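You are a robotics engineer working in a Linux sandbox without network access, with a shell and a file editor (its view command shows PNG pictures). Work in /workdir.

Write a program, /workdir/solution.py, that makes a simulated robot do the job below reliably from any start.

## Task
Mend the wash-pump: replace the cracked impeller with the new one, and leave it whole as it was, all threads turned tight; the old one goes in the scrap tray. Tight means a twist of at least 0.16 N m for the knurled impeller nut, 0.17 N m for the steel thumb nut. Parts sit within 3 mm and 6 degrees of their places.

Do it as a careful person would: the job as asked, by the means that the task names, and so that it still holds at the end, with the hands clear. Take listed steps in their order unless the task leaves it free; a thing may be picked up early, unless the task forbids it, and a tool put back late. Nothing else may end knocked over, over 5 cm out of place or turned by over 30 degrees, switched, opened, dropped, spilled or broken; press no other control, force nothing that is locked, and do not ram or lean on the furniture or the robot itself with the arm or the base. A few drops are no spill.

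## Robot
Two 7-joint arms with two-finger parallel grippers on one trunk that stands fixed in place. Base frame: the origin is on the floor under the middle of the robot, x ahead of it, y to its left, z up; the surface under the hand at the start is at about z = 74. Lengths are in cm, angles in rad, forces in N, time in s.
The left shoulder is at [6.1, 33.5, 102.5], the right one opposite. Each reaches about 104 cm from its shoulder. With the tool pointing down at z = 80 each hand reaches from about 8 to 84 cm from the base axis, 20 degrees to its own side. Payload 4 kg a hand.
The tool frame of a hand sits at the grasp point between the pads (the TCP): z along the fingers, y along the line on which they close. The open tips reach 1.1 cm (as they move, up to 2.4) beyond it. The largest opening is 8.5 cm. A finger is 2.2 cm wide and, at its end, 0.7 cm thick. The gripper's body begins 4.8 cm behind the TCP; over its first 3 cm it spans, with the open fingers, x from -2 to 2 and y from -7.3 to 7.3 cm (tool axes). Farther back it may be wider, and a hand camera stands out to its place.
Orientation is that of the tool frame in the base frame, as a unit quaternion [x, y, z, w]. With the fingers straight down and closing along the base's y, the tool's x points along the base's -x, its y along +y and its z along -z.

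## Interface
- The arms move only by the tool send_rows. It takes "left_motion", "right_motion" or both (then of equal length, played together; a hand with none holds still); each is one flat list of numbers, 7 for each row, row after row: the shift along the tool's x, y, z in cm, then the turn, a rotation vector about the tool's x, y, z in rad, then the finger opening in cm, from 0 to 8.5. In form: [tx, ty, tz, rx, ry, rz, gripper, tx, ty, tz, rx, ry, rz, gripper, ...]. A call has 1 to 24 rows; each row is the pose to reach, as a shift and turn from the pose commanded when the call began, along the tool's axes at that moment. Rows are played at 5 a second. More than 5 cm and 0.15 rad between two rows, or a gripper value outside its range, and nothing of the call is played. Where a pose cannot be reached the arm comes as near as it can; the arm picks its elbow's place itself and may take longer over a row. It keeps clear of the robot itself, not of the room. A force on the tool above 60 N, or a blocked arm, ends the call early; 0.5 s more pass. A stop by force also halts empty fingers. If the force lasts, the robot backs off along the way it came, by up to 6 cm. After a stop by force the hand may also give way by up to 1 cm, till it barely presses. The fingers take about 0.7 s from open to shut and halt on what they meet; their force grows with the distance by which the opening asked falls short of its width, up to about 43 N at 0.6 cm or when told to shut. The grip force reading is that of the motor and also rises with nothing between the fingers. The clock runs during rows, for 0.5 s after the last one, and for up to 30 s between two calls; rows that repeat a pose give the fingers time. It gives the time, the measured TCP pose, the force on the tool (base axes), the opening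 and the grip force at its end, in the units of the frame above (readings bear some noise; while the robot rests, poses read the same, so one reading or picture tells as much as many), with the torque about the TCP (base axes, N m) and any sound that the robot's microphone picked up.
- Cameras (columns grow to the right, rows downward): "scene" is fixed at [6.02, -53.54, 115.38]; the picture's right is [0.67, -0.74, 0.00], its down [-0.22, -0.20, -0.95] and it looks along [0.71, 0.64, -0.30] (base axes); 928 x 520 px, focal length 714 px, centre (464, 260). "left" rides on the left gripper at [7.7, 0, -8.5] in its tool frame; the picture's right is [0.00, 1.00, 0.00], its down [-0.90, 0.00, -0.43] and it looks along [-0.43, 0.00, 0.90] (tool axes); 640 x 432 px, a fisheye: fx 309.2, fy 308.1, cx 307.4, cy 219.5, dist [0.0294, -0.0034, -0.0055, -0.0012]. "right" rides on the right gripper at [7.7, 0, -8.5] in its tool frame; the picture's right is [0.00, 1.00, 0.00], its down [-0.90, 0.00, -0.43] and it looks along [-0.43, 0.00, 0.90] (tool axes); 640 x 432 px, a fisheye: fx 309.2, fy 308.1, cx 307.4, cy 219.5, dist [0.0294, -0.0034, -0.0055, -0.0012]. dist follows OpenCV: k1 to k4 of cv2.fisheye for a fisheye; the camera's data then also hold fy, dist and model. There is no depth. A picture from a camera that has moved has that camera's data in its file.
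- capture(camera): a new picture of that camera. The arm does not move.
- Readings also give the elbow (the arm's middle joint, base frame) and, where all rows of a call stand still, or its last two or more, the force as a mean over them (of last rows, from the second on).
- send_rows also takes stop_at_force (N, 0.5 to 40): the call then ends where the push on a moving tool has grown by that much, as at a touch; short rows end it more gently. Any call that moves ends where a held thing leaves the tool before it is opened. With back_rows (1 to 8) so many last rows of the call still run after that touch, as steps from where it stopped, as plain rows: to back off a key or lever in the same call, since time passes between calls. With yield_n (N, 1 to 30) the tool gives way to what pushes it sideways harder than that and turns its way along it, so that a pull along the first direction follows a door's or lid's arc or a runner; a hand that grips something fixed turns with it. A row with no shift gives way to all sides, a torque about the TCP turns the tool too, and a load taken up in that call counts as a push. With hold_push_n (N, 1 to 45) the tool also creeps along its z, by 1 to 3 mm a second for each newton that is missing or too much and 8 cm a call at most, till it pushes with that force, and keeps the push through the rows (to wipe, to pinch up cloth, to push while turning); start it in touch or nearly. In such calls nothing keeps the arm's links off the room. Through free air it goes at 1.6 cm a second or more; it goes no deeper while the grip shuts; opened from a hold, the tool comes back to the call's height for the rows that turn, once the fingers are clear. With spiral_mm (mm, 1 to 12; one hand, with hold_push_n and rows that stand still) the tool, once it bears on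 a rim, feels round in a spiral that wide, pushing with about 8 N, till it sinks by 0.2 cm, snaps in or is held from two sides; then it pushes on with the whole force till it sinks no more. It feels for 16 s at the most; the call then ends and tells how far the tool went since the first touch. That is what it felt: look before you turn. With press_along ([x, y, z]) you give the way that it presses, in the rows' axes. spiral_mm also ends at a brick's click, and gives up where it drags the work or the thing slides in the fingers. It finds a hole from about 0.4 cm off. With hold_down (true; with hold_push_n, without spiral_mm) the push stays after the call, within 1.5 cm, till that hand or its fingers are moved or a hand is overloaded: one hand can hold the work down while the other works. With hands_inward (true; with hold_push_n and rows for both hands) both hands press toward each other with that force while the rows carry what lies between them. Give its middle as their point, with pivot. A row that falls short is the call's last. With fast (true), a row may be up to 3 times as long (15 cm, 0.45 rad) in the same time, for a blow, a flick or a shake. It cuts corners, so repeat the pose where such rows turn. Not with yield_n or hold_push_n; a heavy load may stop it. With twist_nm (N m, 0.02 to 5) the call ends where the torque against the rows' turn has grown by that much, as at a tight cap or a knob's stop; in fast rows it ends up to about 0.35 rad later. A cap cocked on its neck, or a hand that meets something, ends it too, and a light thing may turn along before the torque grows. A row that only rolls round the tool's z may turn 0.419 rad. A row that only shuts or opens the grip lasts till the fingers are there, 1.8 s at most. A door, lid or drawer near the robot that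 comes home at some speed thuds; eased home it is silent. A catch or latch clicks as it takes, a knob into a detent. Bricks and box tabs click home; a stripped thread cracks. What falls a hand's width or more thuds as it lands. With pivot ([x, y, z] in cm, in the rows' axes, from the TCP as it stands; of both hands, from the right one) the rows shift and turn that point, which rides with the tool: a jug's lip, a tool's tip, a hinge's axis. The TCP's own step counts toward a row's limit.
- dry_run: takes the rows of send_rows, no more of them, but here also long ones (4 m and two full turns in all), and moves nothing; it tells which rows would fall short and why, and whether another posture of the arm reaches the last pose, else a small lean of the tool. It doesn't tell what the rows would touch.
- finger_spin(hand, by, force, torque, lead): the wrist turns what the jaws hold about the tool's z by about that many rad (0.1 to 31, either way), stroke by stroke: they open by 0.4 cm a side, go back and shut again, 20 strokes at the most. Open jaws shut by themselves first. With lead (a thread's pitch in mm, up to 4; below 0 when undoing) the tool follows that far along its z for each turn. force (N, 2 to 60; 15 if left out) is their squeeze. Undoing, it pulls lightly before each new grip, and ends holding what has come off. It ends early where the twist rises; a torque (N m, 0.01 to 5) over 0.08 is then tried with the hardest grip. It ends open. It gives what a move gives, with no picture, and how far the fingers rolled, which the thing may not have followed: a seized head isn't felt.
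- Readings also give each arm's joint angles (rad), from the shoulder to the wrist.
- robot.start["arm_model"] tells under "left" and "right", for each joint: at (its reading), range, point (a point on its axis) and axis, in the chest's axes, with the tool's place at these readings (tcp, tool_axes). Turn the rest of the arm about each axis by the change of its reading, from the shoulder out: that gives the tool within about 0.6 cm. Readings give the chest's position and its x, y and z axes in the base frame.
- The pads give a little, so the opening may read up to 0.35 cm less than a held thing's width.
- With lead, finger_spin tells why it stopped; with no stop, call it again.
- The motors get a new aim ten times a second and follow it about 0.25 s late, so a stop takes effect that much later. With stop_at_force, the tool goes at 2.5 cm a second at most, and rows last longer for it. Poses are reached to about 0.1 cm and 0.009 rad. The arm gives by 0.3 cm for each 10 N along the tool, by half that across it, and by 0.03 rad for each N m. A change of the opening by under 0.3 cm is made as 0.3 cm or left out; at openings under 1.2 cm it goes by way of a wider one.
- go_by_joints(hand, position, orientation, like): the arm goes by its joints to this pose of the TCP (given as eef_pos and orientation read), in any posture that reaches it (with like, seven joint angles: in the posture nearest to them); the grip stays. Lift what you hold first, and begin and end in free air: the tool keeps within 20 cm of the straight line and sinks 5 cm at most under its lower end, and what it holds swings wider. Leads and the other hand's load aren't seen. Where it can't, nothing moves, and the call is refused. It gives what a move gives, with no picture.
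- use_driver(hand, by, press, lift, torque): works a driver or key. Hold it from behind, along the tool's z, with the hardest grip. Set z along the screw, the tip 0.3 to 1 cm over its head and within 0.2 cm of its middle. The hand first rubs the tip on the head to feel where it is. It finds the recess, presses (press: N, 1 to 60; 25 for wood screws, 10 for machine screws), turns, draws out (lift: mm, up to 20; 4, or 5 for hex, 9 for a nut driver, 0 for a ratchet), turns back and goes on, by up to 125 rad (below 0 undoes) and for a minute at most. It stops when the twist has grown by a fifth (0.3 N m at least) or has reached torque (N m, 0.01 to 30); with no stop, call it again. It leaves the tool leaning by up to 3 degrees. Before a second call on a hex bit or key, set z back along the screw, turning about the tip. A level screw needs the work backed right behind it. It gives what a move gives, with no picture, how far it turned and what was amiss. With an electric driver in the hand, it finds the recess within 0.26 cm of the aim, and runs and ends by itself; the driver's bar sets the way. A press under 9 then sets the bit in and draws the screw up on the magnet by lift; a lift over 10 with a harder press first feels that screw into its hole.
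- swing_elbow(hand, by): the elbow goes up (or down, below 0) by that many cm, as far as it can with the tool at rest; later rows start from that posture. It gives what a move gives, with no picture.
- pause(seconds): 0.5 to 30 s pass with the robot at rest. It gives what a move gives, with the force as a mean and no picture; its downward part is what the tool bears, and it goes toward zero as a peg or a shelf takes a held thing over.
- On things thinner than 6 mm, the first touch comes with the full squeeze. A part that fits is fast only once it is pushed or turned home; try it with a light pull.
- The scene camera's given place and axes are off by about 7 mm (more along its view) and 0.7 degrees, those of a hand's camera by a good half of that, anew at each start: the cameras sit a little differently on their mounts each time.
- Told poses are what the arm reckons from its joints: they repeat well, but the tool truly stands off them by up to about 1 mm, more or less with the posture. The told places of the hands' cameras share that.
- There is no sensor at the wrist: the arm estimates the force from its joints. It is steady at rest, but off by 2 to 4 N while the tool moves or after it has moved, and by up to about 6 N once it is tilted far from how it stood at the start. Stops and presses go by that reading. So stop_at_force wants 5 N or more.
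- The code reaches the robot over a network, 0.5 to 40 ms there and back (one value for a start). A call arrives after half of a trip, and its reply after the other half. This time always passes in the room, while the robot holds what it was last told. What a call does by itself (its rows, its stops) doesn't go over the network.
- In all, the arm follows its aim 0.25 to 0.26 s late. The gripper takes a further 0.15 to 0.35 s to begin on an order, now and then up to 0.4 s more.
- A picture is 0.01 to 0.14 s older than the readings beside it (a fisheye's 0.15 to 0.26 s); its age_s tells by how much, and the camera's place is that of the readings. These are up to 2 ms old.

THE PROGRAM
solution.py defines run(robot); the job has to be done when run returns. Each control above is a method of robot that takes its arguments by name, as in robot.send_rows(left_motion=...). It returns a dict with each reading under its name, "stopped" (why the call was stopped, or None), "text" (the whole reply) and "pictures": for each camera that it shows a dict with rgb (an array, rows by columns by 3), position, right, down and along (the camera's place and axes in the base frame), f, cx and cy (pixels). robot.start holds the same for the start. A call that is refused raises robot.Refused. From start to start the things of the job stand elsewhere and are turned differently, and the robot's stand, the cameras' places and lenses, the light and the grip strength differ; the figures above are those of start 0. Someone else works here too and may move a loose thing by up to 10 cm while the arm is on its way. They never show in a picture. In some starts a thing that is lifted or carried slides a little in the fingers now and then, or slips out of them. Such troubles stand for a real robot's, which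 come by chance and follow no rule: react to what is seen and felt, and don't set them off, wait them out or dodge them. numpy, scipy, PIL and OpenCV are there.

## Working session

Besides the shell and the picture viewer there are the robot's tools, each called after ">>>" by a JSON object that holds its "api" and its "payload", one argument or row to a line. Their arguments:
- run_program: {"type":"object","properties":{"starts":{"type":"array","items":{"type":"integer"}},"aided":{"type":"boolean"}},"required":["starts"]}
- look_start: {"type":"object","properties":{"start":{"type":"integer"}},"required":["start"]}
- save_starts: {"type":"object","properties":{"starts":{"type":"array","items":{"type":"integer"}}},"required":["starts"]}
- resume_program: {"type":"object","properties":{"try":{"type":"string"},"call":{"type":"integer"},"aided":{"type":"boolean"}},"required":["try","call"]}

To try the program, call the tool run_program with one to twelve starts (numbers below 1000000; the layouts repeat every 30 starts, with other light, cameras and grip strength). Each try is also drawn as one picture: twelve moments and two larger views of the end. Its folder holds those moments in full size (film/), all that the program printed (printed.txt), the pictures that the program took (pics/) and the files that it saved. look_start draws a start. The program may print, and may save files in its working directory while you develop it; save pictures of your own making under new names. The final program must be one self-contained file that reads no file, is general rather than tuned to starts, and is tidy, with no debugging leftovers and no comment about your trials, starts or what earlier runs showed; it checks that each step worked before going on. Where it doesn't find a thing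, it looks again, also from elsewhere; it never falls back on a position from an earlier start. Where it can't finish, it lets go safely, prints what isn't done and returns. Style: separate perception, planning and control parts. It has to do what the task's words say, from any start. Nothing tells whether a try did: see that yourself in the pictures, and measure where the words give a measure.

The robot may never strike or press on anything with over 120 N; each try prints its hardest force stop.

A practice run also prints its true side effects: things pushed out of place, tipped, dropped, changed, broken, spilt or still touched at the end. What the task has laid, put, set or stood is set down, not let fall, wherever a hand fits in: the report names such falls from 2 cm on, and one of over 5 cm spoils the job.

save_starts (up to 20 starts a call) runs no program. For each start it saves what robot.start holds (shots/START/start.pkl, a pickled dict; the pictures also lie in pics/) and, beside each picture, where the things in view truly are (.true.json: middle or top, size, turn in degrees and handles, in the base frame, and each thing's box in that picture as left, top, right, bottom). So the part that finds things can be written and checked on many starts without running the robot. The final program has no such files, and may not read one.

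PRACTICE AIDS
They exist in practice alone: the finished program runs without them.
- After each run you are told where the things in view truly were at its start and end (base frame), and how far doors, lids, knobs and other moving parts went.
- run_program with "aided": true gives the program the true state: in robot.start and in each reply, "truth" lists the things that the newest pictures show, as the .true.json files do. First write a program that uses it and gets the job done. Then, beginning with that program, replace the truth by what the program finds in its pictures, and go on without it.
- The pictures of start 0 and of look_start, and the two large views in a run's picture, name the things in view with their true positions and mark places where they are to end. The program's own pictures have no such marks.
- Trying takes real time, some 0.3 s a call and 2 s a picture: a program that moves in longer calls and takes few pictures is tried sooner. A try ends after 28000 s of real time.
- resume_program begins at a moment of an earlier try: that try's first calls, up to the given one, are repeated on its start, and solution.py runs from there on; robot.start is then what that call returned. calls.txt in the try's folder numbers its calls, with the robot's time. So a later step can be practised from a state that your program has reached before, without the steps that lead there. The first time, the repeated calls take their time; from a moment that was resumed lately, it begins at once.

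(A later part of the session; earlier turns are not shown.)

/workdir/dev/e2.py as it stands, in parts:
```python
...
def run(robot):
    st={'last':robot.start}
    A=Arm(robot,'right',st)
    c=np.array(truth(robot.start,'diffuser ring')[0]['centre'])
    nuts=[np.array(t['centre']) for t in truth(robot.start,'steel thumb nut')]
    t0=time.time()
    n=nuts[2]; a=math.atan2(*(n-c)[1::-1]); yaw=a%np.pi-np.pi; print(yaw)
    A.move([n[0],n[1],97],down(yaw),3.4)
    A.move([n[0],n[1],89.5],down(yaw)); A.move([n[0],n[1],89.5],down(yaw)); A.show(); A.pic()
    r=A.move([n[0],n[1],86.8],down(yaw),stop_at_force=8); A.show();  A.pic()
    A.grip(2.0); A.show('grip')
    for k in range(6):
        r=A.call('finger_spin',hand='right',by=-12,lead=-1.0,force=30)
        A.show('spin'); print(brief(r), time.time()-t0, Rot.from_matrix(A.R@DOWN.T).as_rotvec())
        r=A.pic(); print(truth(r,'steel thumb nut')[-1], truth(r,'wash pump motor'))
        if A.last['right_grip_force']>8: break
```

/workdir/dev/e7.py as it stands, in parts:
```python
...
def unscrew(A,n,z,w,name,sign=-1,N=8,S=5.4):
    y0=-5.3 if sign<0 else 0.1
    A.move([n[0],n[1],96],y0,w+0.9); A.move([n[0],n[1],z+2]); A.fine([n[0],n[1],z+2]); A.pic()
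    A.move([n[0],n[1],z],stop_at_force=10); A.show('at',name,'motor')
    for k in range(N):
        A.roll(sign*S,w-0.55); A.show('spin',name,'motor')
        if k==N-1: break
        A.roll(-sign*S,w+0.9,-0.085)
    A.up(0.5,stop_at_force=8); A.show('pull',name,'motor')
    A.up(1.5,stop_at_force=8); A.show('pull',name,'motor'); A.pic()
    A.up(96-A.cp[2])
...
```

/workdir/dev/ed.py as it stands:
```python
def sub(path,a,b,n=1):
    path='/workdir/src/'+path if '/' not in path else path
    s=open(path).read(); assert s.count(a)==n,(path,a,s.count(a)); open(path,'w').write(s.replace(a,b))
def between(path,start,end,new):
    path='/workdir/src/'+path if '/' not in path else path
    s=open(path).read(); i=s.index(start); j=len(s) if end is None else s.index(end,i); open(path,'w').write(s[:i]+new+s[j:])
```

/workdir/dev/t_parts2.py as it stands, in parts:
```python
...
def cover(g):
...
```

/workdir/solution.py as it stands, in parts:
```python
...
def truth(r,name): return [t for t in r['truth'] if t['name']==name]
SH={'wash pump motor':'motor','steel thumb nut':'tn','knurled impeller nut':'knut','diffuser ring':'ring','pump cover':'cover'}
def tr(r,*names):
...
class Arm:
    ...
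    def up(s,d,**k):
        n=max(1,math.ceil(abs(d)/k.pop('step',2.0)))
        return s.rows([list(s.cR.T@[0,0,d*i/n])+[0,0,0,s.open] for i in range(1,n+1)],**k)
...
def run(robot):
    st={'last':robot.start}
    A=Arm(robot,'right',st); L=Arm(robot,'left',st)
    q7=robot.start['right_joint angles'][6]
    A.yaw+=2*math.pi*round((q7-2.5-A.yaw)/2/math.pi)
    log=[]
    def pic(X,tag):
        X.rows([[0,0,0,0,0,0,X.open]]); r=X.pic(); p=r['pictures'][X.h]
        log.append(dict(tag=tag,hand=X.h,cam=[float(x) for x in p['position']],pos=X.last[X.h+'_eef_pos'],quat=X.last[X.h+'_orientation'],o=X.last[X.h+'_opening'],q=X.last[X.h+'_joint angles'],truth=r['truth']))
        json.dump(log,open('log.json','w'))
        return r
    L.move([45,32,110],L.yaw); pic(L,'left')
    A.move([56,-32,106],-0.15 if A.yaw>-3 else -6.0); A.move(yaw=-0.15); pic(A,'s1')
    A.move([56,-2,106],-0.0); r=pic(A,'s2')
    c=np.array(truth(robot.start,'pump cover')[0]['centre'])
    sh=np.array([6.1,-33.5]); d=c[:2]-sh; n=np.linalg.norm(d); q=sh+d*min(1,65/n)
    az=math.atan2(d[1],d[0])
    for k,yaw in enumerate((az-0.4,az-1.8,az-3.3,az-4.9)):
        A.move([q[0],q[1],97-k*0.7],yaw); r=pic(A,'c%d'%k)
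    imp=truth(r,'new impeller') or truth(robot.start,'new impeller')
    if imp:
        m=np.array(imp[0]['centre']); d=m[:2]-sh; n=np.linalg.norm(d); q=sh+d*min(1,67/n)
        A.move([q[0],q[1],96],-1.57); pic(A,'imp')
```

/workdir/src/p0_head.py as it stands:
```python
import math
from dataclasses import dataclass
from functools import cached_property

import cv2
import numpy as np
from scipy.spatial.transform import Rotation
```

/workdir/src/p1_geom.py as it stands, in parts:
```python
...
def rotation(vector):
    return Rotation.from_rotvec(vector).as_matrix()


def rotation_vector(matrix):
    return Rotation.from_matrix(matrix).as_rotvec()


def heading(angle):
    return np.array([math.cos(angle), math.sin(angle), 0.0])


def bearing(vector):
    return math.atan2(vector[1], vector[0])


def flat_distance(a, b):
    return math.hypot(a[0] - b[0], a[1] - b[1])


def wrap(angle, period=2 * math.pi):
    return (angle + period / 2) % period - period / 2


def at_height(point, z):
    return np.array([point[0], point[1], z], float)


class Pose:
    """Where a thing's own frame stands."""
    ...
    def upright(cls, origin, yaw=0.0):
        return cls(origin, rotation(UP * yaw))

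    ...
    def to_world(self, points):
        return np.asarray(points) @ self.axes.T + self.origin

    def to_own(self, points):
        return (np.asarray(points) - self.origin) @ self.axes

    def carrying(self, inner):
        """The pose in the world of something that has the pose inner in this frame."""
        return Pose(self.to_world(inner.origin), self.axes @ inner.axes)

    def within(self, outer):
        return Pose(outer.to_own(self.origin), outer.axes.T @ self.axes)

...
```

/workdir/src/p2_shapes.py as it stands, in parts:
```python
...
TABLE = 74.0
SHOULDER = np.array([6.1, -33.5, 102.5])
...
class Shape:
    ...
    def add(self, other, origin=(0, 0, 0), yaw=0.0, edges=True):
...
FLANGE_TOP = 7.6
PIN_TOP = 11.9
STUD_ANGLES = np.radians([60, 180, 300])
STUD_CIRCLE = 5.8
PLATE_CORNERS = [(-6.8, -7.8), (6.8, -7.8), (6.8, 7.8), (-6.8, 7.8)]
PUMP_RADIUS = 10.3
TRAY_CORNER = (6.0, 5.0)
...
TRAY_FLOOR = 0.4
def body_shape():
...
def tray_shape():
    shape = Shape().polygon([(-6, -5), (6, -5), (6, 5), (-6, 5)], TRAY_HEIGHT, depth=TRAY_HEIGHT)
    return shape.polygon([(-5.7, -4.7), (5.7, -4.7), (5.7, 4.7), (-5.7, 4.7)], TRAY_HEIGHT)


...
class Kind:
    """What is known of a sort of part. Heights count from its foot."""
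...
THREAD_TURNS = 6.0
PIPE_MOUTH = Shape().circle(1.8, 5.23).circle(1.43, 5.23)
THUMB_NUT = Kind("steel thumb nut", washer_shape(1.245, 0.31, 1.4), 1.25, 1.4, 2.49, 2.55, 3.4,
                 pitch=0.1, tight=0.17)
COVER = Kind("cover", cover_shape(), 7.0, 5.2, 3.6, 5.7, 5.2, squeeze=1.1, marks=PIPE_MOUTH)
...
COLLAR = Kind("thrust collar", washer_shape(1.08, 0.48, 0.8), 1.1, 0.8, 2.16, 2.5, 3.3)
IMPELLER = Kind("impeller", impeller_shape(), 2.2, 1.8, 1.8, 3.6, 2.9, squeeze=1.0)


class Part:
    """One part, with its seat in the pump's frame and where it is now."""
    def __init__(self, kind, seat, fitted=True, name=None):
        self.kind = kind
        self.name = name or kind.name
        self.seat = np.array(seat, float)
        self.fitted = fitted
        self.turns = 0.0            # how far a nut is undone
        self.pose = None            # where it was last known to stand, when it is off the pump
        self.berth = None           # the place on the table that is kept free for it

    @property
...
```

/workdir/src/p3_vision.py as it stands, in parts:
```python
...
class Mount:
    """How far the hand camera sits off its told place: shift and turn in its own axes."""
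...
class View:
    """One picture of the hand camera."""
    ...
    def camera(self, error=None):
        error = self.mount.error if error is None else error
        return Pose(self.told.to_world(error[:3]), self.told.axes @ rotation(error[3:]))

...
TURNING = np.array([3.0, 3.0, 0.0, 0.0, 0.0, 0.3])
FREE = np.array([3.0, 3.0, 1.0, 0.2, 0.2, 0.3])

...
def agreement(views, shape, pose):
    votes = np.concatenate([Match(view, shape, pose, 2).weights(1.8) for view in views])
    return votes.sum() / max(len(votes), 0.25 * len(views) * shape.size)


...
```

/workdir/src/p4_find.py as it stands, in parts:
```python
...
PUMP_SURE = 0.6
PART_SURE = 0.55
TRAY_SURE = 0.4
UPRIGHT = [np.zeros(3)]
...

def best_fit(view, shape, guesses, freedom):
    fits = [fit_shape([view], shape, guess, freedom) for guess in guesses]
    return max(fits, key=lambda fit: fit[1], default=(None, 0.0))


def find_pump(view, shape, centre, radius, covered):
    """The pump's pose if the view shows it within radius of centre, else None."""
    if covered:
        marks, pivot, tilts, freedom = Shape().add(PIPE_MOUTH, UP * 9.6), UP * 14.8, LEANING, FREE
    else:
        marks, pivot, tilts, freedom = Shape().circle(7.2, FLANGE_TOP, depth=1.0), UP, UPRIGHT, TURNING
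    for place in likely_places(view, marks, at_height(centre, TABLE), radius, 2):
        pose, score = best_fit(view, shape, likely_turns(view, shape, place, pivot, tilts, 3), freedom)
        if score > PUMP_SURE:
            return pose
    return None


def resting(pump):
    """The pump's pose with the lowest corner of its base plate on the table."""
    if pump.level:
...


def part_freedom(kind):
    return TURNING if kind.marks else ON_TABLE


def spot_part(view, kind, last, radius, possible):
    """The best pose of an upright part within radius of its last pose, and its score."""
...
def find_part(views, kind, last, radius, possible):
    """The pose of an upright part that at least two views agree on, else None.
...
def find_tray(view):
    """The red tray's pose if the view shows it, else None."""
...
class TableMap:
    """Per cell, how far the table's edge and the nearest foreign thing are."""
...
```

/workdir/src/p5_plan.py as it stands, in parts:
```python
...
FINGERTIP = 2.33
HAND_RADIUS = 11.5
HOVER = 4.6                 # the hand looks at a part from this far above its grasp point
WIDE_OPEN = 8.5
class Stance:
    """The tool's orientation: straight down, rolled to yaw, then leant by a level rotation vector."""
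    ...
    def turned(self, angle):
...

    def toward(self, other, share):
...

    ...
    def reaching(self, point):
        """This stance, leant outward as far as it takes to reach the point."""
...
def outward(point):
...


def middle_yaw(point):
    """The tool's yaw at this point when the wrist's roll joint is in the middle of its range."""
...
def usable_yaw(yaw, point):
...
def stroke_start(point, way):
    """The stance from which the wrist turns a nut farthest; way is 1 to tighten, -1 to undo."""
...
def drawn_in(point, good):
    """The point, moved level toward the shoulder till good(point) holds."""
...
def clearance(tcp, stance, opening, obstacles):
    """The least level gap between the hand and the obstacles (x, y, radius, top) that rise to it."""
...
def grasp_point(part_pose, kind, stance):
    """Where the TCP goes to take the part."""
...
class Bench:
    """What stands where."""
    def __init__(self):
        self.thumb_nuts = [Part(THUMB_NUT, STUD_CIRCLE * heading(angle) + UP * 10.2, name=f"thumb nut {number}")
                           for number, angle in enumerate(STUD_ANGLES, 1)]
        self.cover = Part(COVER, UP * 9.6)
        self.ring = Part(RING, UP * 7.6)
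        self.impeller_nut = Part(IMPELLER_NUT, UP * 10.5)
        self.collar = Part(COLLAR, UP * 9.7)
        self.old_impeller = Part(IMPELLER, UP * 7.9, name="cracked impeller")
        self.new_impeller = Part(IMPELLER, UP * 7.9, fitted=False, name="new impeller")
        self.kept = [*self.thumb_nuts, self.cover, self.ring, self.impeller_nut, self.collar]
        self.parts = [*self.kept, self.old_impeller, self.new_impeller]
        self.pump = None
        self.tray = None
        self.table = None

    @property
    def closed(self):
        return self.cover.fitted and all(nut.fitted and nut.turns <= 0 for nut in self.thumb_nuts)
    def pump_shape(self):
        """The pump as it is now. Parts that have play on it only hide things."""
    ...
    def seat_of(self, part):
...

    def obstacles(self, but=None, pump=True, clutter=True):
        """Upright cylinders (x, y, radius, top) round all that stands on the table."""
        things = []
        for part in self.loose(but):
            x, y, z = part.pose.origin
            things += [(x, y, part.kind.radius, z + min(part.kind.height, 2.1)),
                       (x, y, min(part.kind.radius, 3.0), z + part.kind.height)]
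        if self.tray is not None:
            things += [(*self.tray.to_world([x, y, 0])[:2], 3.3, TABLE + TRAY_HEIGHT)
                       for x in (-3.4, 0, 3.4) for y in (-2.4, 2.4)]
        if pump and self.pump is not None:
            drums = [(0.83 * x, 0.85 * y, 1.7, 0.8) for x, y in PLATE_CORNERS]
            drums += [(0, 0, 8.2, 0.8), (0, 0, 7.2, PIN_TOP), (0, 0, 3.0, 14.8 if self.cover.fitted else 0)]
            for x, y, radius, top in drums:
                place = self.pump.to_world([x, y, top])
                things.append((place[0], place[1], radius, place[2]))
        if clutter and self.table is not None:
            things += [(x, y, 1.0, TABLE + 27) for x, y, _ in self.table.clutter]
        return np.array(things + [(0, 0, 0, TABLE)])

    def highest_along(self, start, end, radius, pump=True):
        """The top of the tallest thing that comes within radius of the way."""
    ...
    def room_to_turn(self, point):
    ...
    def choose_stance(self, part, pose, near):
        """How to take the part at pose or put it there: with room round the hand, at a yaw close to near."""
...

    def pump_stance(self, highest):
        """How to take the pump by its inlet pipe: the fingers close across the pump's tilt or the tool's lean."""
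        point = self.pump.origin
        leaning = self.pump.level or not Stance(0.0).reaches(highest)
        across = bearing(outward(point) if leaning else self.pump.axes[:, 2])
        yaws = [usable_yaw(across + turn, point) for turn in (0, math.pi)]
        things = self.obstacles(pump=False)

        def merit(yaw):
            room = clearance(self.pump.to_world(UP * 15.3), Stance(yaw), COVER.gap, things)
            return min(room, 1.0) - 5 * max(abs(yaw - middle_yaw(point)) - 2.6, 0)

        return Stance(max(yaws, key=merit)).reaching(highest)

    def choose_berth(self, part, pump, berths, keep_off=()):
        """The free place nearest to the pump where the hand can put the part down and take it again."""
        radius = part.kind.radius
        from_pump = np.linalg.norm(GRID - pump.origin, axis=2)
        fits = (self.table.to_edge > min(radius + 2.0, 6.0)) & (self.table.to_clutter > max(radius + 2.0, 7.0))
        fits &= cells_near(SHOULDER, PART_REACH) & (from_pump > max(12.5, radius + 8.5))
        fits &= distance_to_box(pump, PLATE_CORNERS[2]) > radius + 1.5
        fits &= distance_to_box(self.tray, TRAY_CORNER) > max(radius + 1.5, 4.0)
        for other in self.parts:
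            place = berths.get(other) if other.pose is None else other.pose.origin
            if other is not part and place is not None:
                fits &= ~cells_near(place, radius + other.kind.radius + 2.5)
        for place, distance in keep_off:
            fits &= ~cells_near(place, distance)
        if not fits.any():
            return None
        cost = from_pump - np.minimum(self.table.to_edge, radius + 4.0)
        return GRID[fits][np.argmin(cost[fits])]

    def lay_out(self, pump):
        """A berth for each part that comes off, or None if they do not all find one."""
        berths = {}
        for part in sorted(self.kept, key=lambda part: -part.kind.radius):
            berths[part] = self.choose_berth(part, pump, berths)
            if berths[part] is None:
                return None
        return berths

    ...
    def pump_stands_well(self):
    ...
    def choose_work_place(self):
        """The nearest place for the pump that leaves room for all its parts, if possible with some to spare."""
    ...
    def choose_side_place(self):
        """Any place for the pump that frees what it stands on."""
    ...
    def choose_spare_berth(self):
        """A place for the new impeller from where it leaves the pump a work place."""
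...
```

```bash
cd /workdir; python3 - <<'E'
exec(open('/workdir/dev/ed.py').read())
sub('p2_shapes.py','''        self.berth = None           # the place on the table that is kept free for it
''','')
sub('p2_shapes.py','''2.9, squeeze=1.0)
''','''2.9, squeeze=1.0)
PUMP = Kind("pump", body_shape(), PUMP_RADIUS, PIPE_TOP, 3.6, 15.3, 5.4, squeeze=2.0)
''')
sub('p2_shapes.py','''PIN_TOP = 11.9
''','''PIN_TOP = 11.9
PIPE_TOP = 14.8
''')
sub('p4_find.py','UP * 14.8','UP * PIPE_TOP')
p='p5_plan.py'
sub(p,'14.8 if self.cover.fitted','PIPE_TOP if self.cover.fitted')
sub(p,'''clearance(self.pump.to_world(UP * 15.3), Stance(yaw), COVER.gap, things)''','''clearance(self.pump.to_world(UP * PUMP.grip), Stance(yaw), PUMP.gap, things)''')
sub(p,'''        self.table = None

''','''        self.table = None
        self.berths = {}

''')
sub(p,'''    def choose_berth(self, part, pump, berths, keep_off=()):''','''    def scrap_stance(self, grip, near):
        """Where in the tray the held impeller is put, and with what stance."""
        toward_arm = self.tray.to_own(self.tray.origin - 2.0 * outward(self.tray.origin))
        spot = self.tray.to_world([*toward_arm[:2], TRAY_FLOOR])
        above = spot + UP * (IMPELLER.grip + HOVER)
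        if not Stance(0.0).reaches(above):
            return spot, Stance(usable_yaw(bearing(spot - SHOULDER) + math.pi, spot)).reaching(above)
        yaws = middle_yaw(spot) + np.linspace(-2.4, 2.4, 17)
        things = self.obstacles(tray=False)

        def merit(stance):
            room = clearance(spot - stance.axes @ grip.origin, stance, IMPELLER.gap, things)
            return min(room, 1.5) - 0.1 * abs(stance.yaw - near)

        return spot, max(map(Stance, yaws), key=merit)

    def in_tray(self, point):
        return (abs(self.tray.to_own(point)[:2]) < TRAY_CORNER).all()

    def choose_berth(self, part, pump, berths, keep_off=()):''')
sub(p,'def obstacles(self, but=None, pump=True, clutter=True):','def obstacles(self, but=None, pump=True, tray=True, clutter=True):')
sub(p,'if self.tray is not None:','if tray and self.tray is not None:')
E
cat > src/p6_control.py <<'E'


# ----------------------------------------------------------------------------
# Control: moving an arm, and handling a part with it
# ----------------------------------------------------------------------------

class Mishap(Exception):
    """Something went wrong that another attempt may mend."""


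class Failure(Exception):
    """The job cannot go on."""


class Arm:
    """Moves one hand and reads its senses."""

    ROWS = 20
    ROW_TURN = 0.14
    ROW_ROLL = 0.415

    def __init__(self, robot, side):
        self.robot = robot
        self.side = side
        self.reading = robot.start
        self.asked_opening = WIDE_OPEN
        self.mount = Mount()

    def _read(self, name):
        return self.reading[f"{self.side}_{name}"]

    @property
    def position(self):
        return np.array(self._read("eef_pos"), float)

    @property
    def pose(self):
        return Pose(self.position, Rotation.from_quat(self._read("orientation")).as_matrix())

    @property
    def stance(self):
        """The yaw counts whole turns, which the wrist's roll joint tells."""
        axes = self.pose.axes
        lean = np.cross(-UP, axes[:, 2])
        lean *= math.acos(min(1.0, -axes[2, 2])) / max(np.linalg.norm(lean), 1e-9)
        roughly = self._read("joint angles")[6] - 2.7
        return Stance(roughly + wrap(bearing(-rotation(-lean) @ axes[:, 0]) - roughly), lean)

    @property
    def opening(self):
        return self._read("opening")

    @property
    def twist(self):
        """The torque on the tool about the vertical."""
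        return self._read("moment")[2]

    def _play(self, steps, opening=None, touch=None):
        """Plays (shift, turn) steps in the tool's axes. Tells whether a touch of that force ended them."""
        if opening is not None:
            self.asked_opening = opening
        rows = [float(value) for shift, turn in steps for value in (*shift, *turn, self.asked_opening)]
        options = {"stop_at_force": touch} if touch else {}
        self.reading = self.robot.send_rows(**{f"{self.side}_motion": rows}, **options)
        if self.reading["stopped"] and not touch:
            raise Mishap(self.reading["stopped"])
        return bool(self.reading["stopped"])

    def move(self, point, stance, opening=None, step=4.0):
        """Goes straight to a pose through free air."""
        for _ in range(6):
            here, first = self.pose, self.stance
            turn = abs(stance.yaw - first.yaw) + np.linalg.norm(stance.lean - first.lean)
            count = math.ceil(max(np.linalg.norm(point - here.origin) / step, turn / self.ROW_TURN, 1))
            way = [Pose(here.origin + (point - here.origin) * share, first.toward(stance, share).axes).within(here)
                   for share in np.arange(1, min(count, self.ROWS) + 1) / count]
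            self._play([(pose.origin, rotation_vector(pose.axes)) for pose in way], opening)
            if count <= self.ROWS:
                return

    def settle(self, point, stance, opening=None):
        """Goes to a pose and corrects what is left over."""
        for _ in range(4):
            there = np.linalg.norm(point - self.position) < 0.04 and abs(stance.yaw - self.stance.yaw) < 0.01
            if there and opening in (None, self.asked_opening):
                return
            self.move(point, stance, opening)
        if np.linalg.norm(point - self.position) > 0.25:
            raise Mishap("the arm does not get there")

    def shift(self, vector, step=2.0, touch=None):
        """Shifts the hand from where it was last sent. Tells whether it touched something on the way."""
        count = math.ceil(max(np.linalg.norm(vector) / step, 1))
        for done in range(0, count, self.ROWS):
            stride = vector @ self.pose.axes / count
            if self._play([(stride * (row + 1), np.zeros(3)) for row in range(min(count - done, self.ROWS))],
                          touch=touch):
                return True
        return False

    def grip(self, opening):
        self._play([(np.zeros(3), np.zeros(3))], opening)

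    def roll(self, angle, press=0.0):
        """Turns the hand clockwise about its own axis, after a small advance. Returns how far it turned."""
        before = self.stance.yaw
        count = math.ceil(max(abs(angle) / self.ROW_ROLL, 1))
        self._play([(UP * press, UP * angle * row / count) for row in range(0 if press else 1, count + 1)])
        return before - self.stance.yaw

    def look(self):
        self.reading = self.robot.pause(seconds=0.5)
        return View(self.robot.capture(camera=self.side)["pictures"][self.side], self.opening, self.mount)


class Hand:
    """The working arm among the things on the bench, and what it holds."""

    TOUCH = 6.0

    def __init__(self, arm, bench):
        self.arm = arm
        self.bench = bench
        self.part = None
        self.grip = None            # the held part's pose in the tool's frame
        self.free_height = None     # of the TCP just before the fingers closed

    @property
    def load(self):
        """The held part's pose."""
        return self.arm.pose.carrying(self.grip)

    @property
    def holding(self):
        return self.part is not None and -0.38 < self.arm.opening - self.part.kind.width < 0.25

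    def check_hold(self):
        if self.part is not None and not self.holding:
            raise Mishap("it is not in the fingers")

    def travel(self, point, stance, opening=None):
        """Goes to a pose over the top of whatever stands on the way, and turns only where there is room."""
        arm, bench = self.arm, self.bench
        if flat_distance(arm.position, point) > 1.0 or abs(stance.yaw - arm.stance.yaw) > 0.1:
            hang = self.part.kind.grip if self.part else FINGERTIP
            level = bench.highest_along(arm.position, point, HAND_RADIUS) + hang + 1.5
            start, end = (at_height(place, max(level, place[2])) for place in (arm.position, point))
            first = arm.stance
            for place in (start, drawn_in(start, bench.room_to_turn)):
                if np.linalg.norm(place - arm.position) > 0.4:
                    arm.move(drawn_in(place, first.reaches), first)
            arm.move(drawn_in(drawn_in(end, bench.room_to_turn), stance.reaches), stance, opening)
            if flat_distance(drawn_in(end, stance.reaches), arm.position) > 1.0:
                arm.move(drawn_in(end, stance.reaches), stance)
        arm.settle(point, stance, opening)
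        self.check_hold()

    def bring(self, foot, stance):
        """Carries the held part till its foot is at this point."""
        self.travel(foot - stance.axes @ self.grip.origin, stance)

    def descend_on(self, part, pose, stance):
        """From above, slips the open fingers over the part."""
        point = grasp_point(pose, part.kind, stance)
        self.arm.settle(at_height(point, self.arm.position[2]), stance, part.kind.gap)
        if self.arm.shift(point - self.arm.position, step=0.4, touch=10.0):
            raise Mishap("the fingers met something on their way down")
        self.arm.settle(point, stance)

    def close_on(self, part, pose, squeeze=None):
        self.free_height = self.arm.position[2]
        self.part, self.grip = part, pose.within(self.arm.pose)
        self.grip.origin[1] = 0.0
        self.arm.grip(part.kind.width - (squeeze or part.kind.squeeze))
        self.check_hold()

    def let_go(self):
        gap = self.part.kind.gap if self.part else self.arm.asked_opening
        self.part = None
        self.arm.grip(gap)

    def back_off(self):
        self.let_go()
        self.arm.move(drawn_in(self.arm.position + UP * HOVER, self.arm.stance.reaches), self.arm.stance)

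    def lift(self, height):
        """Draws the held part straight up. If it sticks, it is lowered again."""
        start = self.arm.position
        stuck = self.arm.shift(UP * height, step=0.3, touch=14.0)
        self.check_hold()
        if stuck:
            self.arm.shift(at_height(self.arm.position, start[2]) - self.arm.position, step=0.2, touch=self.TOUCH)
            raise Mishap("it sticks")

    def lower_onto(self, height, force=TOUCH):
        """Lowers the held part till it touches. Returns how far above that height its lowest point stays."""
        kind = self.part.kind

        def gap():
            return self.load.origin[2] - kind.radius * math.sin(self.load.tilt) - height

        for _ in range(2):
            self.arm.shift(-UP * max(gap() + 0.3 + 0.04 * force, 0.3), step=0.2, touch=force)
            self.check_hold()
            if gap() < 0.2:
                break
        return gap()

    def turn_nut(self, way):
        """One stroke of the wrist with the nut in the fingers. Tells whether the hand kept to the nut's axis."""
        nut = self.part
        axis = self.bench.seat_of(nut).origin
        angle = self.arm.stance.yaw - stroke_start(axis, -way).yaw
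        nut.turns -= self.arm.roll(angle, press=0.1 if way > 0 else 0.0) / (2 * math.pi)
        self.check_hold()
        return flat_distance(self.arm.position, axis) < 0.22

    def wind_back(self, nut, way):
        """With open fingers round the nut, gets ready for the next stroke."""
        seat = self.bench.seat_of(nut)
        stance = stroke_start(seat.origin, way)
        self.arm.roll(self.arm.stance.yaw - stance.yaw)
        self.arm.settle(grasp_point(seat, nut.kind, stance), stance)

    def pulls_free(self):
        """Whether the held nut follows a light pull."""
        self.arm.shift(UP * 0.38)
        if self.arm.position[2] > self.free_height + 0.23:
            return True
        self.arm.shift(-UP * 0.38)
        return False

    def mean_twist(self):
        """The torque that the arm feels over a number of small clockwise turns."""
        readings = []
        for _ in range(12):
            self.arm.roll(0.1)
            readings.append(self.arm.twist)
        return np.mean(readings[1:])

    def measure_twist(self, nut, squeeze):
        """Turns a seated nut till the pads slip on it, and returns the twist that this takes."""
        seat = self.bench.seat_of(nut)
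        stance = Stance(middle_yaw(seat.origin) + 0.6)
        twists = []
        for gripping in (False, True):
            self.arm.roll(self.arm.stance.yaw - stance.yaw)
            self.arm.settle(grasp_point(seat, nut.kind, stance), stance)
            if gripping:
                self.close_on(nut, seat, squeeze)
            twists.append(self.mean_twist())
        self.let_go()
        return twists[1] - twists[0]
E
cat > src/p7_scout.py <<'E'


# ----------------------------------------------------------------------------
# Looking: taking the camera to where it shows what is needed
# ----------------------------------------------------------------------------

# Places high over the table (x, y), each with the wrist's roll from its middle.
STATIONS = [(56, -32, 2.7), (56, -2, 2.4), (58, 8, 0.7), (62, -18, 1.1), (62, -8, -0.6), (64, -38, -0.2)]


class Scout:
    """Keeps the bench's knowledge up to date with the hand camera."""

    def __init__(self, hand):
        self.hand = hand
        self.arm = hand.arm
        self.bench = hand.bench
        self.views = []             # the latest ones from round the pump

    def look_from(self, point, roll):
        point = drawn_in(point, lambda place: Stance(0.0).reaches(place) and self.bench.room_to_turn(place))
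        self.hand.travel(point, Stance(middle_yaw(point) + roll), None if self.hand.part else WIDE_OPEN)
        return self.arm.look()

    def overviews(self):
        for x, y, roll in STATIONS:
            yield self.look_from(np.array([x, y, TABLE + 32]), roll)

    def look_round(self, centre):
        """Four views of a place, from all sides."""
        point = drawn_in(at_height(centre, TABLE + 23), lambda place: flat_distance(place, SHOULDER) < 65)
        rolls = np.array([2.3, 0.8, -0.7, -2.2]) * (1 if self.arm.stance.yaw > middle_yaw(point) else -1)
        return [self.look_from(point - UP * 0.7 * index, roll) for index, roll in enumerate(rolls)]

    def spot_pump(self, view, centre, radius):
        pose = find_pump(view, self.bench.pump_shape(), centre, radius, self.bench.cover.fitted)
        if pose is not None:
            self.bench.pump = resting(pose)
        return pose is not None

    def seek_pump(self):
        """Finds the pump roughly, from high up. Returns the views that it took."""
        views, found = [], False
        for view in self.overviews():
            views.append(view)
            found = found or self.spot_pump(view, self.arm.position + [10, 0, 0], 24)
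            if found and len(views) > 1:
                return views
        raise Failure("the pump is not to be seen")

    def study_pump(self):
        """Finds the pump exactly, and with it how the camera sits on the hand."""
        bench, mount = self.bench, self.arm.mount
        for _ in range(3):
            self.views = self.look_round(bench.pump.origin)
            known = mount.error
            pose, score = self.fit_pump()
            if score < PUMP_SURE:
                mount.error = known
                if not any(self.spot_pump(view, bench.pump.origin, 14) for view in self.views[::-1]):
                    self.seek_pump()
                    continue
                pose, score = self.fit_pump()
            if score > PUMP_SURE and all(agreement([view], bench.pump_shape(), pose) > 0.5 for view in self.views):
                bench.pump = pose
                return
            mount.error = known
        raise Failure("the pump cannot be made out")

    def fit_pump(self):
        shape, pose = self.bench.pump_shape(), self.bench.pump
        for reaches in ((12, 8, 6, 4), (3, 2, 2)):
            pose = resting(fit_shape(self.views, shape, pose, TIPPING, reaches, calibrate=True)[0])
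        return fit_shape(self.views, shape, pose, TURNING, (2, 2), calibrate=True)

    def survey(self):
        """Finds the pump, the tray and the free table top."""
        bench = self.bench
        views = self.seek_pump()
        self.study_pump()
        views += self.views
        self.seek_tray(views)
        bench.table = TableMap(views, bench.pump.origin, [(bench.pump.origin, 13.0), (bench.tray.origin, 10.0)])
        self.views = views

    def seek_tray(self, views):
        for view in chain(views, self.overviews()):
            pose = find_tray(view)
            if pose is not None:
                self.bench.tray = pose
                return
        raise Failure("the scrap tray is not to be seen")

    def track_pump(self, view):
        """Updates the pump's pose from a close view. Tells whether it stood about where it was thought to."""
        bench, hand = self.bench, self.hand
        shape = bench.pump_shape()
        if hand.part is not None:
            held = hand.load.within(bench.pump)
            shape.add(hand.part.kind.shape, held.origin, held.yaw, edges=False)
        pose, score = fit_shape([view], shape, bench.pump, TURNING)
        if score < PUMP_KEPT:
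            self.study_pump()
            return False
        moved = flat_distance(pose.origin, bench.pump.origin)
        bench.pump = pose
        return moved < 0.5

    def hover_at_seat(self, part, choose_stance):
        """Brings the open hand over a part on the pump. Returns the stance that it has there."""
        for _ in range(4):
            seat = self.bench.seat_of(part)
            stance = choose_stance(seat)
            self.hand.travel(grasp_point(seat, part.kind, stance) + UP * HOVER, stance, part.kind.gap)
            if self.track_pump(self.arm.look()):
                return stance
        raise Mishap("the pump is not where it was")

    def sees_standing(self, part):
        """Updates a loose part's pose from where the hand is. Tells whether it stands where it was thought to."""
        pose, score = fit_shape([self.arm.look()], part.kind.shape, part.pose, part_freedom(part.kind))
        if score < PART_SURE:
            self.search(part, part.pose)
            return False
        moved = flat_distance(pose.origin, part.pose.origin)
        part.pose = pose
        return moved < 0.6

    def hover_over(self, part):
        """Brings the open hand over a loose part. Returns the stance that it has there."""
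        for _ in range(4):
            stance = self.bench.choose_stance(part, part.pose, self.arm.stance.yaw)
            self.hand.travel(grasp_point(part.pose, part.kind, stance) + UP * HOVER, stance, part.kind.gap)
            if self.sees_standing(part):
                return stance
            if part.fitted:
                break
        raise Mishap("it is not where it was")

    def sees_grip_kept(self, view):
        """Whether the held part still sits in the fingers as it was taken."""
        kind, expected = self.hand.part.kind, self.hand.load
        pose, score = fit_shape([view], kind.shape, expected, part_freedom(kind), reaches=(5, 3, 2, 2))
        return score > HELD_SURE and flat_distance(pose.origin, expected.origin) < 0.15

    def sees_on_pump(self, part, views):
        seat = self.bench.seat_of(part)
        pose, score = fit_shape(views, part.kind.shape, seat, ON_SEAT, reaches=(3, 2, 2))
        return score > PART_SURE and np.linalg.norm(pose.origin - seat.origin) < 0.3

    def find_on_table(self, part, views, last, radius):
        last = Pose.upright(at_height(last.origin, TABLE), last.yaw)
        part.pose = find_part(views, part.kind, last, radius, partial(self.bench.could_stand, part))
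        return part.pose is not None

    def search(self, part, last):
        """Finds a part that is not at its last pose: back on the pump, close by, or anywhere on the table."""
        part.pose, part.fitted = None, False
        if flat_distance(last.origin, self.bench.pump.origin) < PUMP_RADIUS:
            self.study_pump()
            if self.sees_on_pump(part, self.views):
                part.fitted = True
                return
        if self.find_on_table(part, self.look_round(last.origin), last, 18.0):
            return
        if not self.find_on_table(part, list(self.overviews()), last, 45.0):
            raise Failure(f"the {part.name} is not to be found")

    def find_new_impeller(self):
        spare, pump = self.bench.new_impeller, self.bench.pump
        if not self.find_on_table(spare, self.views, pump, 34.0):
            if not self.find_on_table(spare, list(self.overviews()), pump, 45.0):
                raise Failure("the new impeller is not to be seen")
E
cat > src/p8_job.py <<'E'


# ----------------------------------------------------------------------------
# The job
# ----------------------------------------------------------------------------

ATTEMPTS = 6
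MOST_STROKES = 14
IDLE_PLACE = np.array([42.0, 36.0, TABLE + 38])
FEELING = [np.zeros(3)] + [0.13 * heading(angle) for angle in np.radians([0, 180, 90, 270])]


class Mechanic:
    """Takes the pump apart, changes the impeller and puts the pump together again."""

    def __init__(self, robot):
        self.bench = Bench()
        self.idle_arm = Arm(robot, "left")
        self.arm = Arm(robot, "right")
        self.hand = Hand(self.arm, self.bench)
        self.scout = Scout(self.hand)
        self.whole_pump = Part(PUMP, np.zeros(3), fitted=False)
        self.home = None            # where the pump stood at first

    def steps(self):
        bench = self.bench
        inner = [bench.new_impeller, bench.collar, bench.impeller_nut, bench.ring, bench.cover]
        return [("look over the table", self.look_over_table, None),
                ("make room for the work", self.make_room, self.whole_pump),
                *((f"take off the {part.name}", self.take_off, part) for part in bench.kept),
                ("put the cracked impeller in the scrap tray", self.scrap, bench.old_impeller),
                *((f"fit the {part.name}", self.fit, part) for part in inner + bench.thumb_nuts),
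                ("put the pump back in its place", self.put_pump_back, self.whole_pump),
                ("look over the finished pump", self.inspect, None)]

    def persist(self, action, part):
        """Does one step, and after a mishap does it again."""
        for attempt in range(ATTEMPTS):
            try:
                if attempt:
                    self.recover(part)
                return action(part) if part else action()
            except Mishap as mishap:
                reason = f"{part.name}: {mishap}" if part else str(mishap)
                print(f"Trying again ({reason}).")
        raise Failure(reason)

    def recover(self, part):
        """Gets the part out of the hand and finds out where it is."""
        hand = self.hand
        if part is self.whole_pump and hand.part in (None, part):
            if hand.holding:
                hand.lower_onto(TABLE, force=22.0)
            hand.back_off()
            self.scout.study_pump()
            return
        held = hand.part
        if hand.holding and not held.fitted:
            self.park(held)
            return
        last = hand.load if held else None
        hand.back_off()
        if held is not None:
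            self.scout.search(held, last)

    # The pump as a whole

    def look_over_table(self):
        idle = self.idle_arm
        idle.move(IDLE_PLACE, Stance(idle.stance.yaw + wrap(-0.5 - idle.stance.yaw)))
        self.scout.survey()
        self.home = self.bench.pump

    def make_room(self, pump):
        """Sets the pump level and within easy reach, with the new impeller clear of it and a berth for each part."""
        bench, spare = self.bench, self.bench.new_impeller
        for _ in range(5):
            if not bench.pump.level:
                spare.pose = None
            elif spare.pose is None:
                self.scout.find_new_impeller()
            if bench.pump_stands_well():
                bench.berths = bench.lay_out(bench.pump)
                return
            place = bench.choose_work_place()
            if place is None and not bench.pump.level:
                place = bench.choose_side_place()
            if place is not None:
                self.carry_pump(pump, place)
                continue
            berth = bench.choose_spare_berth() if bench.pump.level else None
            if berth is None:
                break
            self.take(spare)
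            self.put_down(spare, berth)
        raise Failure("there is no room to work")

    def carry_pump(self, pump, place):
        bench, hand, arm = self.bench, self.hand, self.arm
        start = bench.pump
        under = TABLE if start.level else TABLE + IMPELLER.height
        lift = max(under, bench.highest_along(start.origin, place, PUMP_RADIUS + 0.5, pump=False)) - TABLE + 1.9
        ends = [start.to_world(UP * PUMP.grip) + UP * HOVER, place + UP * (PUMP.grip + HOVER)]
        stance = bench.pump_stance(max(ends, key=lambda end: flat_distance(end, SHOULDER)))
        hand.travel(grasp_point(start, PUMP, stance) + UP * HOVER, stance, PUMP.gap)
        if not self.scout.track_pump(arm.look()):
            raise Mishap("it is not where it was")
        hand.descend_on(pump, bench.pump, stance)
        hand.close_on(pump, bench.pump)
        hand.grip = Pose.upright(at_height(arm.position, TABLE)).within(arm.pose)
        arm.shift(UP * lift, step=0.5)
        stance = stance.turned(np.clip(wrap(self.home.yaw - bench.pump.yaw), -0.2, 0.2))
        arm.move(at_height(place, arm.position[2]), stance, step=1.5)
        bench.pump = Pose.upright(place, self.home.yaw)
        hand.lower_onto(TABLE, force=22.0)
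        hand.back_off()
        self.scout.study_pump()

    def put_pump_back(self, pump):
        home = at_height(self.home.to_world(UP * 6.0), TABLE)
        for _ in range(3):
            now = self.bench.pump
            if flat_distance(now.origin, home) < 2.5 and abs(wrap(now.yaw - self.home.yaw)) < 0.3:
                return
            self.carry_pump(pump, home)
        raise Failure("the pump does not stay in its place")

    def inspect(self):
        self.scout.study_pump()
        for part in [self.bench.cover, *self.bench.thumb_nuts]:
            if not self.scout.sees_on_pump(part, self.scout.views):
                raise Failure(f"the {part.name} is not seen on its seat")

    # Single parts

    def take(self, part):
        """Gets the part into the hand, clear of the pump or the table."""
        bench, hand = self.bench, self.hand
        if part.fitted and part.kind.pitch:
            self.unscrew(part)
        elif part.fitted:
            stance = self.scout.hover_at_seat(part, lambda seat: bench.choose_stance(part, seat, self.arm.stance.yaw))
            hand.descend_on(part, bench.seat_of(part), stance)
            hand.close_on(part, bench.seat_of(part))
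        else:
            stance = self.scout.hover_over(part)
            hand.descend_on(part, part.pose, stance)
            hand.close_on(part, part.pose)
        hand.lift(PIN_TOP + 0.6 - part.place[2] if part.fitted else 0.9)
        part.fitted, part.pose = False, None

    def put_down(self, part, place):
        hand = self.hand
        lying = Pose.upright(place, hand.load.yaw)
        stance = self.bench.choose_stance(part, lying, self.arm.stance.yaw)
        hand.bring(place + UP * 1.2, self.arm.stance.turned(stance.yaw - self.arm.stance.yaw))
        if hand.lower_onto(TABLE) > 0.8:
            self.arm.shift(UP * HOVER)
            self.bench.spoilt.append((place, part.kind.radius + 4.0))
            raise Mishap("something lies on its berth")
        part.pose = Pose.upright(at_height(hand.load.origin, TABLE), hand.load.yaw)
        hand.back_off()
        self.scout.sees_standing(part)

    def park(self, part):
        self.put_down(part, self.bench.berth_for(part))

    def take_off(self, part):
        if part.fitted:
            self.take(part)
            self.park(part)

    def scrap(self, part):
        bench, hand = self.bench, self.hand
        self.take(part)
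        for _ in range(3):
            spot, stance = bench.scrap_stance(hand.grip, self.arm.stance.yaw)
            hand.bring(spot + UP * HOVER, stance)
            if self.scout.track_tray():
                break
        else:
            raise Mishap("the tray is not where it was")
        if hand.lower_onto(TABLE + TRAY_FLOOR) > 1.0:
            self.arm.shift(UP * HOVER)
            raise Mishap("it does not get down into the tray")
        part.pose = Pose.upright(at_height(hand.load.origin, TABLE + TRAY_FLOOR))
        hand.back_off()
        self.scout.confirm_in_tray(part)

    def fit(self, part):
        if not part.fitted:
            self.take(part)
            self.set_on_pump(part)
        if part.kind.pitch:
            self.screw_down(part)
        self.hand.back_off()
        if not self.scout.sees_on_pump(part, [self.arm.look()]):
            print("not seen on its seat", part.name)

    def set_on_pump(self, part):
        """Lowers the held part onto its seat, or a nut onto the start of its thread."""
        bench, hand = self.bench, self.hand
        part.turns = THREAD_TURNS
        for _ in range(3):
            stance = bench.fitting_stance(part, hand.load, self.arm.stance)
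            hand.bring(at_height(bench.seat_of(part).origin, TABLE + PIN_TOP + 1.2), stance)
            view = self.arm.look()
            if not self.scout.sees_grip_kept(view):
                raise Mishap("it has slid in the fingers")
            if self.scout.track_pump(view):
                break
        else:
            raise Mishap("the pump is not where it was")
        seat = bench.seat_of(part).origin
        stance = bench.fitting_stance(part, hand.load, self.arm.stance)
        for offset in FEELING:
            hand.bring(at_height(seat + offset, TABLE + PIN_TOP + 0.4), stance)
            if hand.lower_onto(seat[2]) < 0.2:
                part.fitted = True
                return
            self.arm.shift(UP * (TABLE + PIN_TOP + 0.4 - hand.load.origin[2]), step=0.5)
        raise Mishap("it does not go on")

    # Nuts

    def reach_round(self, nut, way):
        stance = self.scout.hover_at_seat(nut, lambda seat: stroke_start(seat.origin, way))
        self.hand.descend_on(nut, self.bench.seat_of(nut), stance)

    def regrip(self, nut, way, centred):
        """Gets ready for another stroke, with a new look if the hand was off the nut's axis."""
        if centred:
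            self.hand.let_go()
            self.hand.wind_back(nut, way)
        else:
            self.hand.back_off()
            self.reach_round(nut, way)

    def unscrew(self, nut):
        hand = self.hand
        self.reach_round(nut, -1)
        for stroke in range(MOST_STROKES):
            hand.close_on(nut, self.bench.seat_of(nut), squeeze=None if stroke else 1.2)
            centred = hand.turn_nut(-1)
            if nut.turns > THREAD_TURNS + 0.05 and hand.pulls_free():
                return
            self.regrip(nut, -1, centred)
        raise Mishap("it does not come off its thread")

    def screw_down(self, nut):
        """Runs the nut down its thread and tightens it, with a grip that slips before the thread can strip."""
        hand, squeeze = self.hand, nut.kind.squeeze
        if hand.part is None:
            self.reach_round(nut, 1)
        for _ in range(MOST_STROKES):
            if hand.part is None:
                hand.close_on(nut, self.bench.seat_of(nut), squeeze)
            centred = hand.turn_nut(1)
            if nut.turns < -0.3:
                hand.let_go()
                twist = hand.measure_twist(nut, squeeze)
                print(f"The {nut.name} takes a twist of {twist:.2f} N m.")
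                if twist > nut.kind.tight + 0.03:
                    nut.turns = 0.0
                    return
                squeeze = min(squeeze + 0.15, 1.1)
            self.regrip(nut, 1, centred)
        raise Mishap("it does not get tight")

    def withdraw(self):
        """Sets down what is still held and takes the hand out of the way."""
        if self.hand.part is not None:
            self.recover(self.hand.part)
        self.hand.travel(np.array([50.0, -33.0, TABLE + 34]), Stance(-1.0))


def run(robot):
    mechanic = Mechanic(robot)
    steps = mechanic.steps()
    try:
        while steps:
            mechanic.persist(*steps[0][1:])
            steps.pop(0)
        print("The pump is mended.")
    except (Failure, robot.Refused) as reason:
        print(f"Stopped: {reason}.")
        print("Not done:", "; ".join(name for name, _, _ in steps) + ".")
    try:
        mechanic.withdraw()
    except (Mishap, Failure, robot.Refused) as reason:
        print(f"The hand could not be taken clear: {reason}.")
E
python3 - <<'E'
exec(open('/workdir/dev/ed.py').read())
sub('p0_head.py','from functools import cached_property','from functools import cached_property, partial\nfrom itertools import chain')
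sub('p3_vision.py','''FREE = np''','''TIPPING = np.array([3.0, 3.0, 0.0, 0.2, 0.2, 0.3])
ON_SEAT = np.array([0.05, 0.05, 0.3, 0.0, 0.0, 0.0])
FREE = np''')
sub('p4_find.py','''PART_SURE = 0.55
''','''PUMP_KEPT = 0.5
PART_SURE = 0.55
HELD_SURE = 0.4
''')
p='p5_plan.py'
sub(p,'''        self.berths = {}
''','''        self.berths = {}            # the places kept free for the parts that come off
        self.spoilt = []            # (place, radius) where a part could not be put down
''')
sub(p,'''    def lay_out(self, pump):''','''    def berth_for(self, part):
        for berths in (self.berths, {}):
            place = self.choose_berth(part, self.pump, berths, self.spoilt)
            if place is not None:
                return place
        raise Failure(f"there is no room for the {part.name}")

    def lay_out(self, pump):''')
sub(p,'''    def pump_stance(self, highest):''','''    def fitting_stance(self, part, load, stance):
        """How to hold a part over its seat, if it has the pose load at this stance: turned as it was at first."""
        seat = self.seat_of(part)
        if part.kind.pitch:
            return stroke_start(seat.origin, 1)
        if stance.slant < 0.02:
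            stance = Stance(stance.yaw)
        if part.kind is IMPELLER:
            return stance.turned(np.clip(stance.yaw - middle_yaw(seat.origin), -2.4, 2.4) + middle_yaw(seat.origin) - stance.yaw)
        return stance.turned(usable_yaw(stance.yaw + seat.yaw - load.yaw, seat.origin) - stance.yaw)

    def pump_stance(self, highest):''')
sub('p7_scout.py','''    def track_pump(self, view):''','''    def track_tray(self):
        """Updates the tray's pose from where the hand is. Tells whether it stood about where it was thought to."""
        bench = self.bench
        view = self.arm.look()
        pose, score = fit_shape([view], tray_shape(), bench.tray, TURNING, reaches=(12, 8, 5, 3, 2))
        if score < TRAY_SURE:
            self.seek_tray([])
            return False
        moved = flat_distance(pose.origin, bench.tray.origin)
        bench.tray = pose
        return moved < 1.0

    def confirm_in_tray(self, part):
        pose, score = spot_part(self.arm.look(), part.kind, part.pose, 4.0, lambda view, place: self.bench.in_tray(place))
        print("in tray", score)

    def track_pump(self, view):''')
E
cat > dev/trace.py <<'E'


# ---- development only ----
import os, pickle, time, json, functools
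_T0 = time.time(); _S = {'calls': 0, 'truth': {}, 't': 0.0, 'pics': 0}
_f = open('trace.txt', 'w'); _r = open('rows.txt', 'w')
def log(*a):
    print('%4d %6.1f' % (_S['calls'], _S['t']), *a, file=_f, flush=True)
def _r2(v, n=2): return '[' + ' '.join('%.*f' % (n, x) for x in v) + ']'
class _Robot:
    def __init__(s, robot): s._r = robot; s.start = robot.start; s.Refused = robot.Refused
    def __getattr__(s, name):
        def call(**k):
            r = getattr(s._r, name)(**k); _S['calls'] += 1
            if name == 'capture':
                _S['pics'] += 1
                log('  pic', _S['pics'])
                if 'truth' in r: _S['truth'] = r['truth']
                return r
            _S['t'] = r['t']; m = k.get('right_motion', [])
            if 'truth' in r: _S['truth'] = r['truth']
            print(_S['calls'], r['t'], name, len(m) // 7, _r2(m[-7:]), k.get('stop_at_force', ''), 'p', r['right_eef_pos'], 'F', r['right_wrist_force'], 'M', r['right_moment'], 'op', r['right_opening'], r['right_grip_force'], 'q7', r['right_joint angles'][6], (r['stopped'] or '')[:70], ' '.join(l for l in r['text'].split('\n') if 'sound' in l or 'heard' in l or 'short' in l)[:150], file=_r, flush=True)
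            return r
        return call
_NAMES = {'steel thumb nut': 'steel thumb nut', 'cover': 'pump cover', 'pump': 'wash pump motor'}
def _true(part, near):
    name = part.name if 'impeller' in part.name else _NAMES.get(part.kind.name, part.kind.name)
    c = [t for t in _S['truth'] if t.get('name') == name and 'centre' in t]
    if not c: return ''
    t = min(c, key=lambda t: flat_distance(t['centre'], near))
    return 'true %s %d/%d' % (t['centre'], t.get('yaw', 0), t.get('tilt', 0))
def _fmt(x):
    if isinstance(x, Part): return x.name
    if isinstance(x, Pose): return 'P%s %.1f/%.1f' % (_r2(x.origin), math.degrees(x.yaw), math.degrees(x.tilt))
    if isinstance(x, Stance): return 'S(%.2f %.2f)' % (x.yaw, x.slant)
    if isinstance(x, np.ndarray): return _r2(x.ravel()[:6])
    if isinstance(x, (float, np.floating)): return '%.3f' % x
    if isinstance(x, tuple): return ' '.join(map(_fmt, x))
    if isinstance(x, (View, list, dict)) or callable(x): return ''
    return str(x)
def _hook(cls, name, extra=None):
    f = getattr(cls, name)
    def g(self, *a, **k):
        part = self.part if isinstance(self, Hand) else None
        try: out = f(self, *a, **k)
        except Exception as e:
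            log('!', name, _fmt(a), repr(e)); raise
        log(name, _fmt(a), '->', _fmt(out), extra(self, part, *a) if extra else '')
        return out
    setattr(cls, name, g)
def _hand(h, part, *a):
    part = h.part or part or next((x for x in a if isinstance(x, Part)), None); r = h.arm.reading
    return 'p%s F%s op %s %s %s' % (r['right_eef_pos'], r['right_wrist_force'], r['right_opening'], r['right_grip_force'], ('turns %.2f ' % part.turns if part.kind.pitch else '') + _true(part, h.arm.position) if part else '')
for _n in ('close_on', 'lift', 'lower_onto', 'turn_nut', 'pulls_free', 'mean_twist', 'measure_twist', 'back_off'): _hook(Hand, _n, _hand)
for _n in ('study_pump', 'track_pump'): _hook(Scout, _n, lambda s, *a: _fmt(s.bench.pump) + ' ' + _true(Part(PUMP, [0, 0, 0]), s.bench.pump.origin) + (' mount ' + _r2(s.arm.mount.error, 3) if len(a) == 1 else ''))
for _n in ('sees_standing', 'search', 'sees_on_pump', 'find_on_table'): _hook(Scout, _n, lambda s, _, part, *a: _fmt(part.pose) + ' ' + _true(part, s.arm.position))
for _n in ('seek_tray', 'track_tray'): _hook(Scout, _n, lambda s, *a: _fmt(s.bench.tray))
for _n in ('sees_grip_kept', 'hover_over', 'hover_at_seat'): _hook(Scout, _n)
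for _n in ('carry_pump', 'put_down', 'recover'): _hook(Mechanic, _n)
for _n in ('fitting_stance', 'pump_stance', 'scrap_stance'): _hook(Bench, _n)
_fit = fit_shape
def fit_shape(views, shape, pose, freedom, *a, **k):
    out = _fit(views, shape, pose, freedom, *a, **k)
    import sys
    who = sys._getframe(1).f_code.co_name
    if who not in ('<listcomp>', 'best_fit'):
        log('  fit', who, 'score %.2f' % out[1], 'moved', _r2(out[0].origin - pose.origin), '%.1f' % math.degrees(wrap(out[0].yaw - pose.yaw)))
    return out
_print = print
def _pose(p): return None if p is None else (p.origin, p.axes)
def _unpose(p): return None if p is None else Pose(*p)
def _save(m, index):
    b = m.bench
    pickle.dump(dict(index=index, mount=m.arm.mount.error, asked=m.arm.asked_opening, pump=_pose(b.pump), tray=_pose(b.tray), home=_pose(m.home), table=b.table and vars(b.table),
                     parts=[(p.fitted, p.turns, _pose(p.pose), b.berths.get(p)) for p in b.parts], calls=_S['calls']), open('state_%02d.pkl' % index, 'wb'))
def _load(m, path):
    d = pickle.load(open(path, 'rb')); b = m.bench
    m.arm.mount.error = d['mount']; m.arm.asked_opening = d['asked']; b.pump = _unpose(d['pump']); b.tray = _unpose(d['tray']); m.home = _unpose(d['home'])
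    b.table = TableMap.__new__(TableMap); vars(b.table).update(d['table'])
    for p, (fitted, turns, pose, berth) in zip(b.parts, d['parts']):
        p.fitted, p.turns, p.pose = fitted, turns, _unpose(pose)
        if berth is not None: b.berths[p] = berth
    _S['calls'] = d['calls']
    return d['index']
_CONF = json.load(open('/workdir/dev/conf.json'))
_steps = Mechanic.steps
def _dev_steps(m):
    steps = _steps(m); first = 0
    if _CONF.get('state') and m.arm.reading['t'] > 1: first = _load(m, _CONF['state'])
    m._index = first; m._names = [s[0] for s in steps]
    if _CONF.get('probe'): exec(open(_CONF['probe']).read(), globals())
    return steps[first:_CONF.get('last', 99) + 1]
Mechanic.steps = _dev_steps
_persist = Mechanic.persist
def _dev_persist(m, action, part):
    _save(m, m._index); log('== STEP', m._index, m._names[m._index], '(%d s)' % (time.time() - _T0)); m._index += 1
    return _persist(m, action, part)
Mechanic.persist = _dev_persist
_run = run
def run(robot):
    _S['truth'] = robot.start.get('truth', [])
    try: _run(_Robot(robot))
    finally: log('== END (%d s)' % (time.time() - _T0))
E
cat > dev/build.sh <<'E'
#!/bin/sh
# build.sh            final program
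# build.sh '{json}'   traced program with that configuration
cd /workdir
if [ -z "$1" ]; then cat src/p*.py > solution.py; else echo "$1" > dev/conf.json; cat src/p*.py dev/trace.py > solution.py; fi
python3 -m py_compile solution.py && (python3 -m pyflakes solution.py 2>/dev/null | head); wc -l solution.py
E
chmod +x dev/build.sh; dev/build.sh '{"last":2}'
```

```text
1771 solution.py
```

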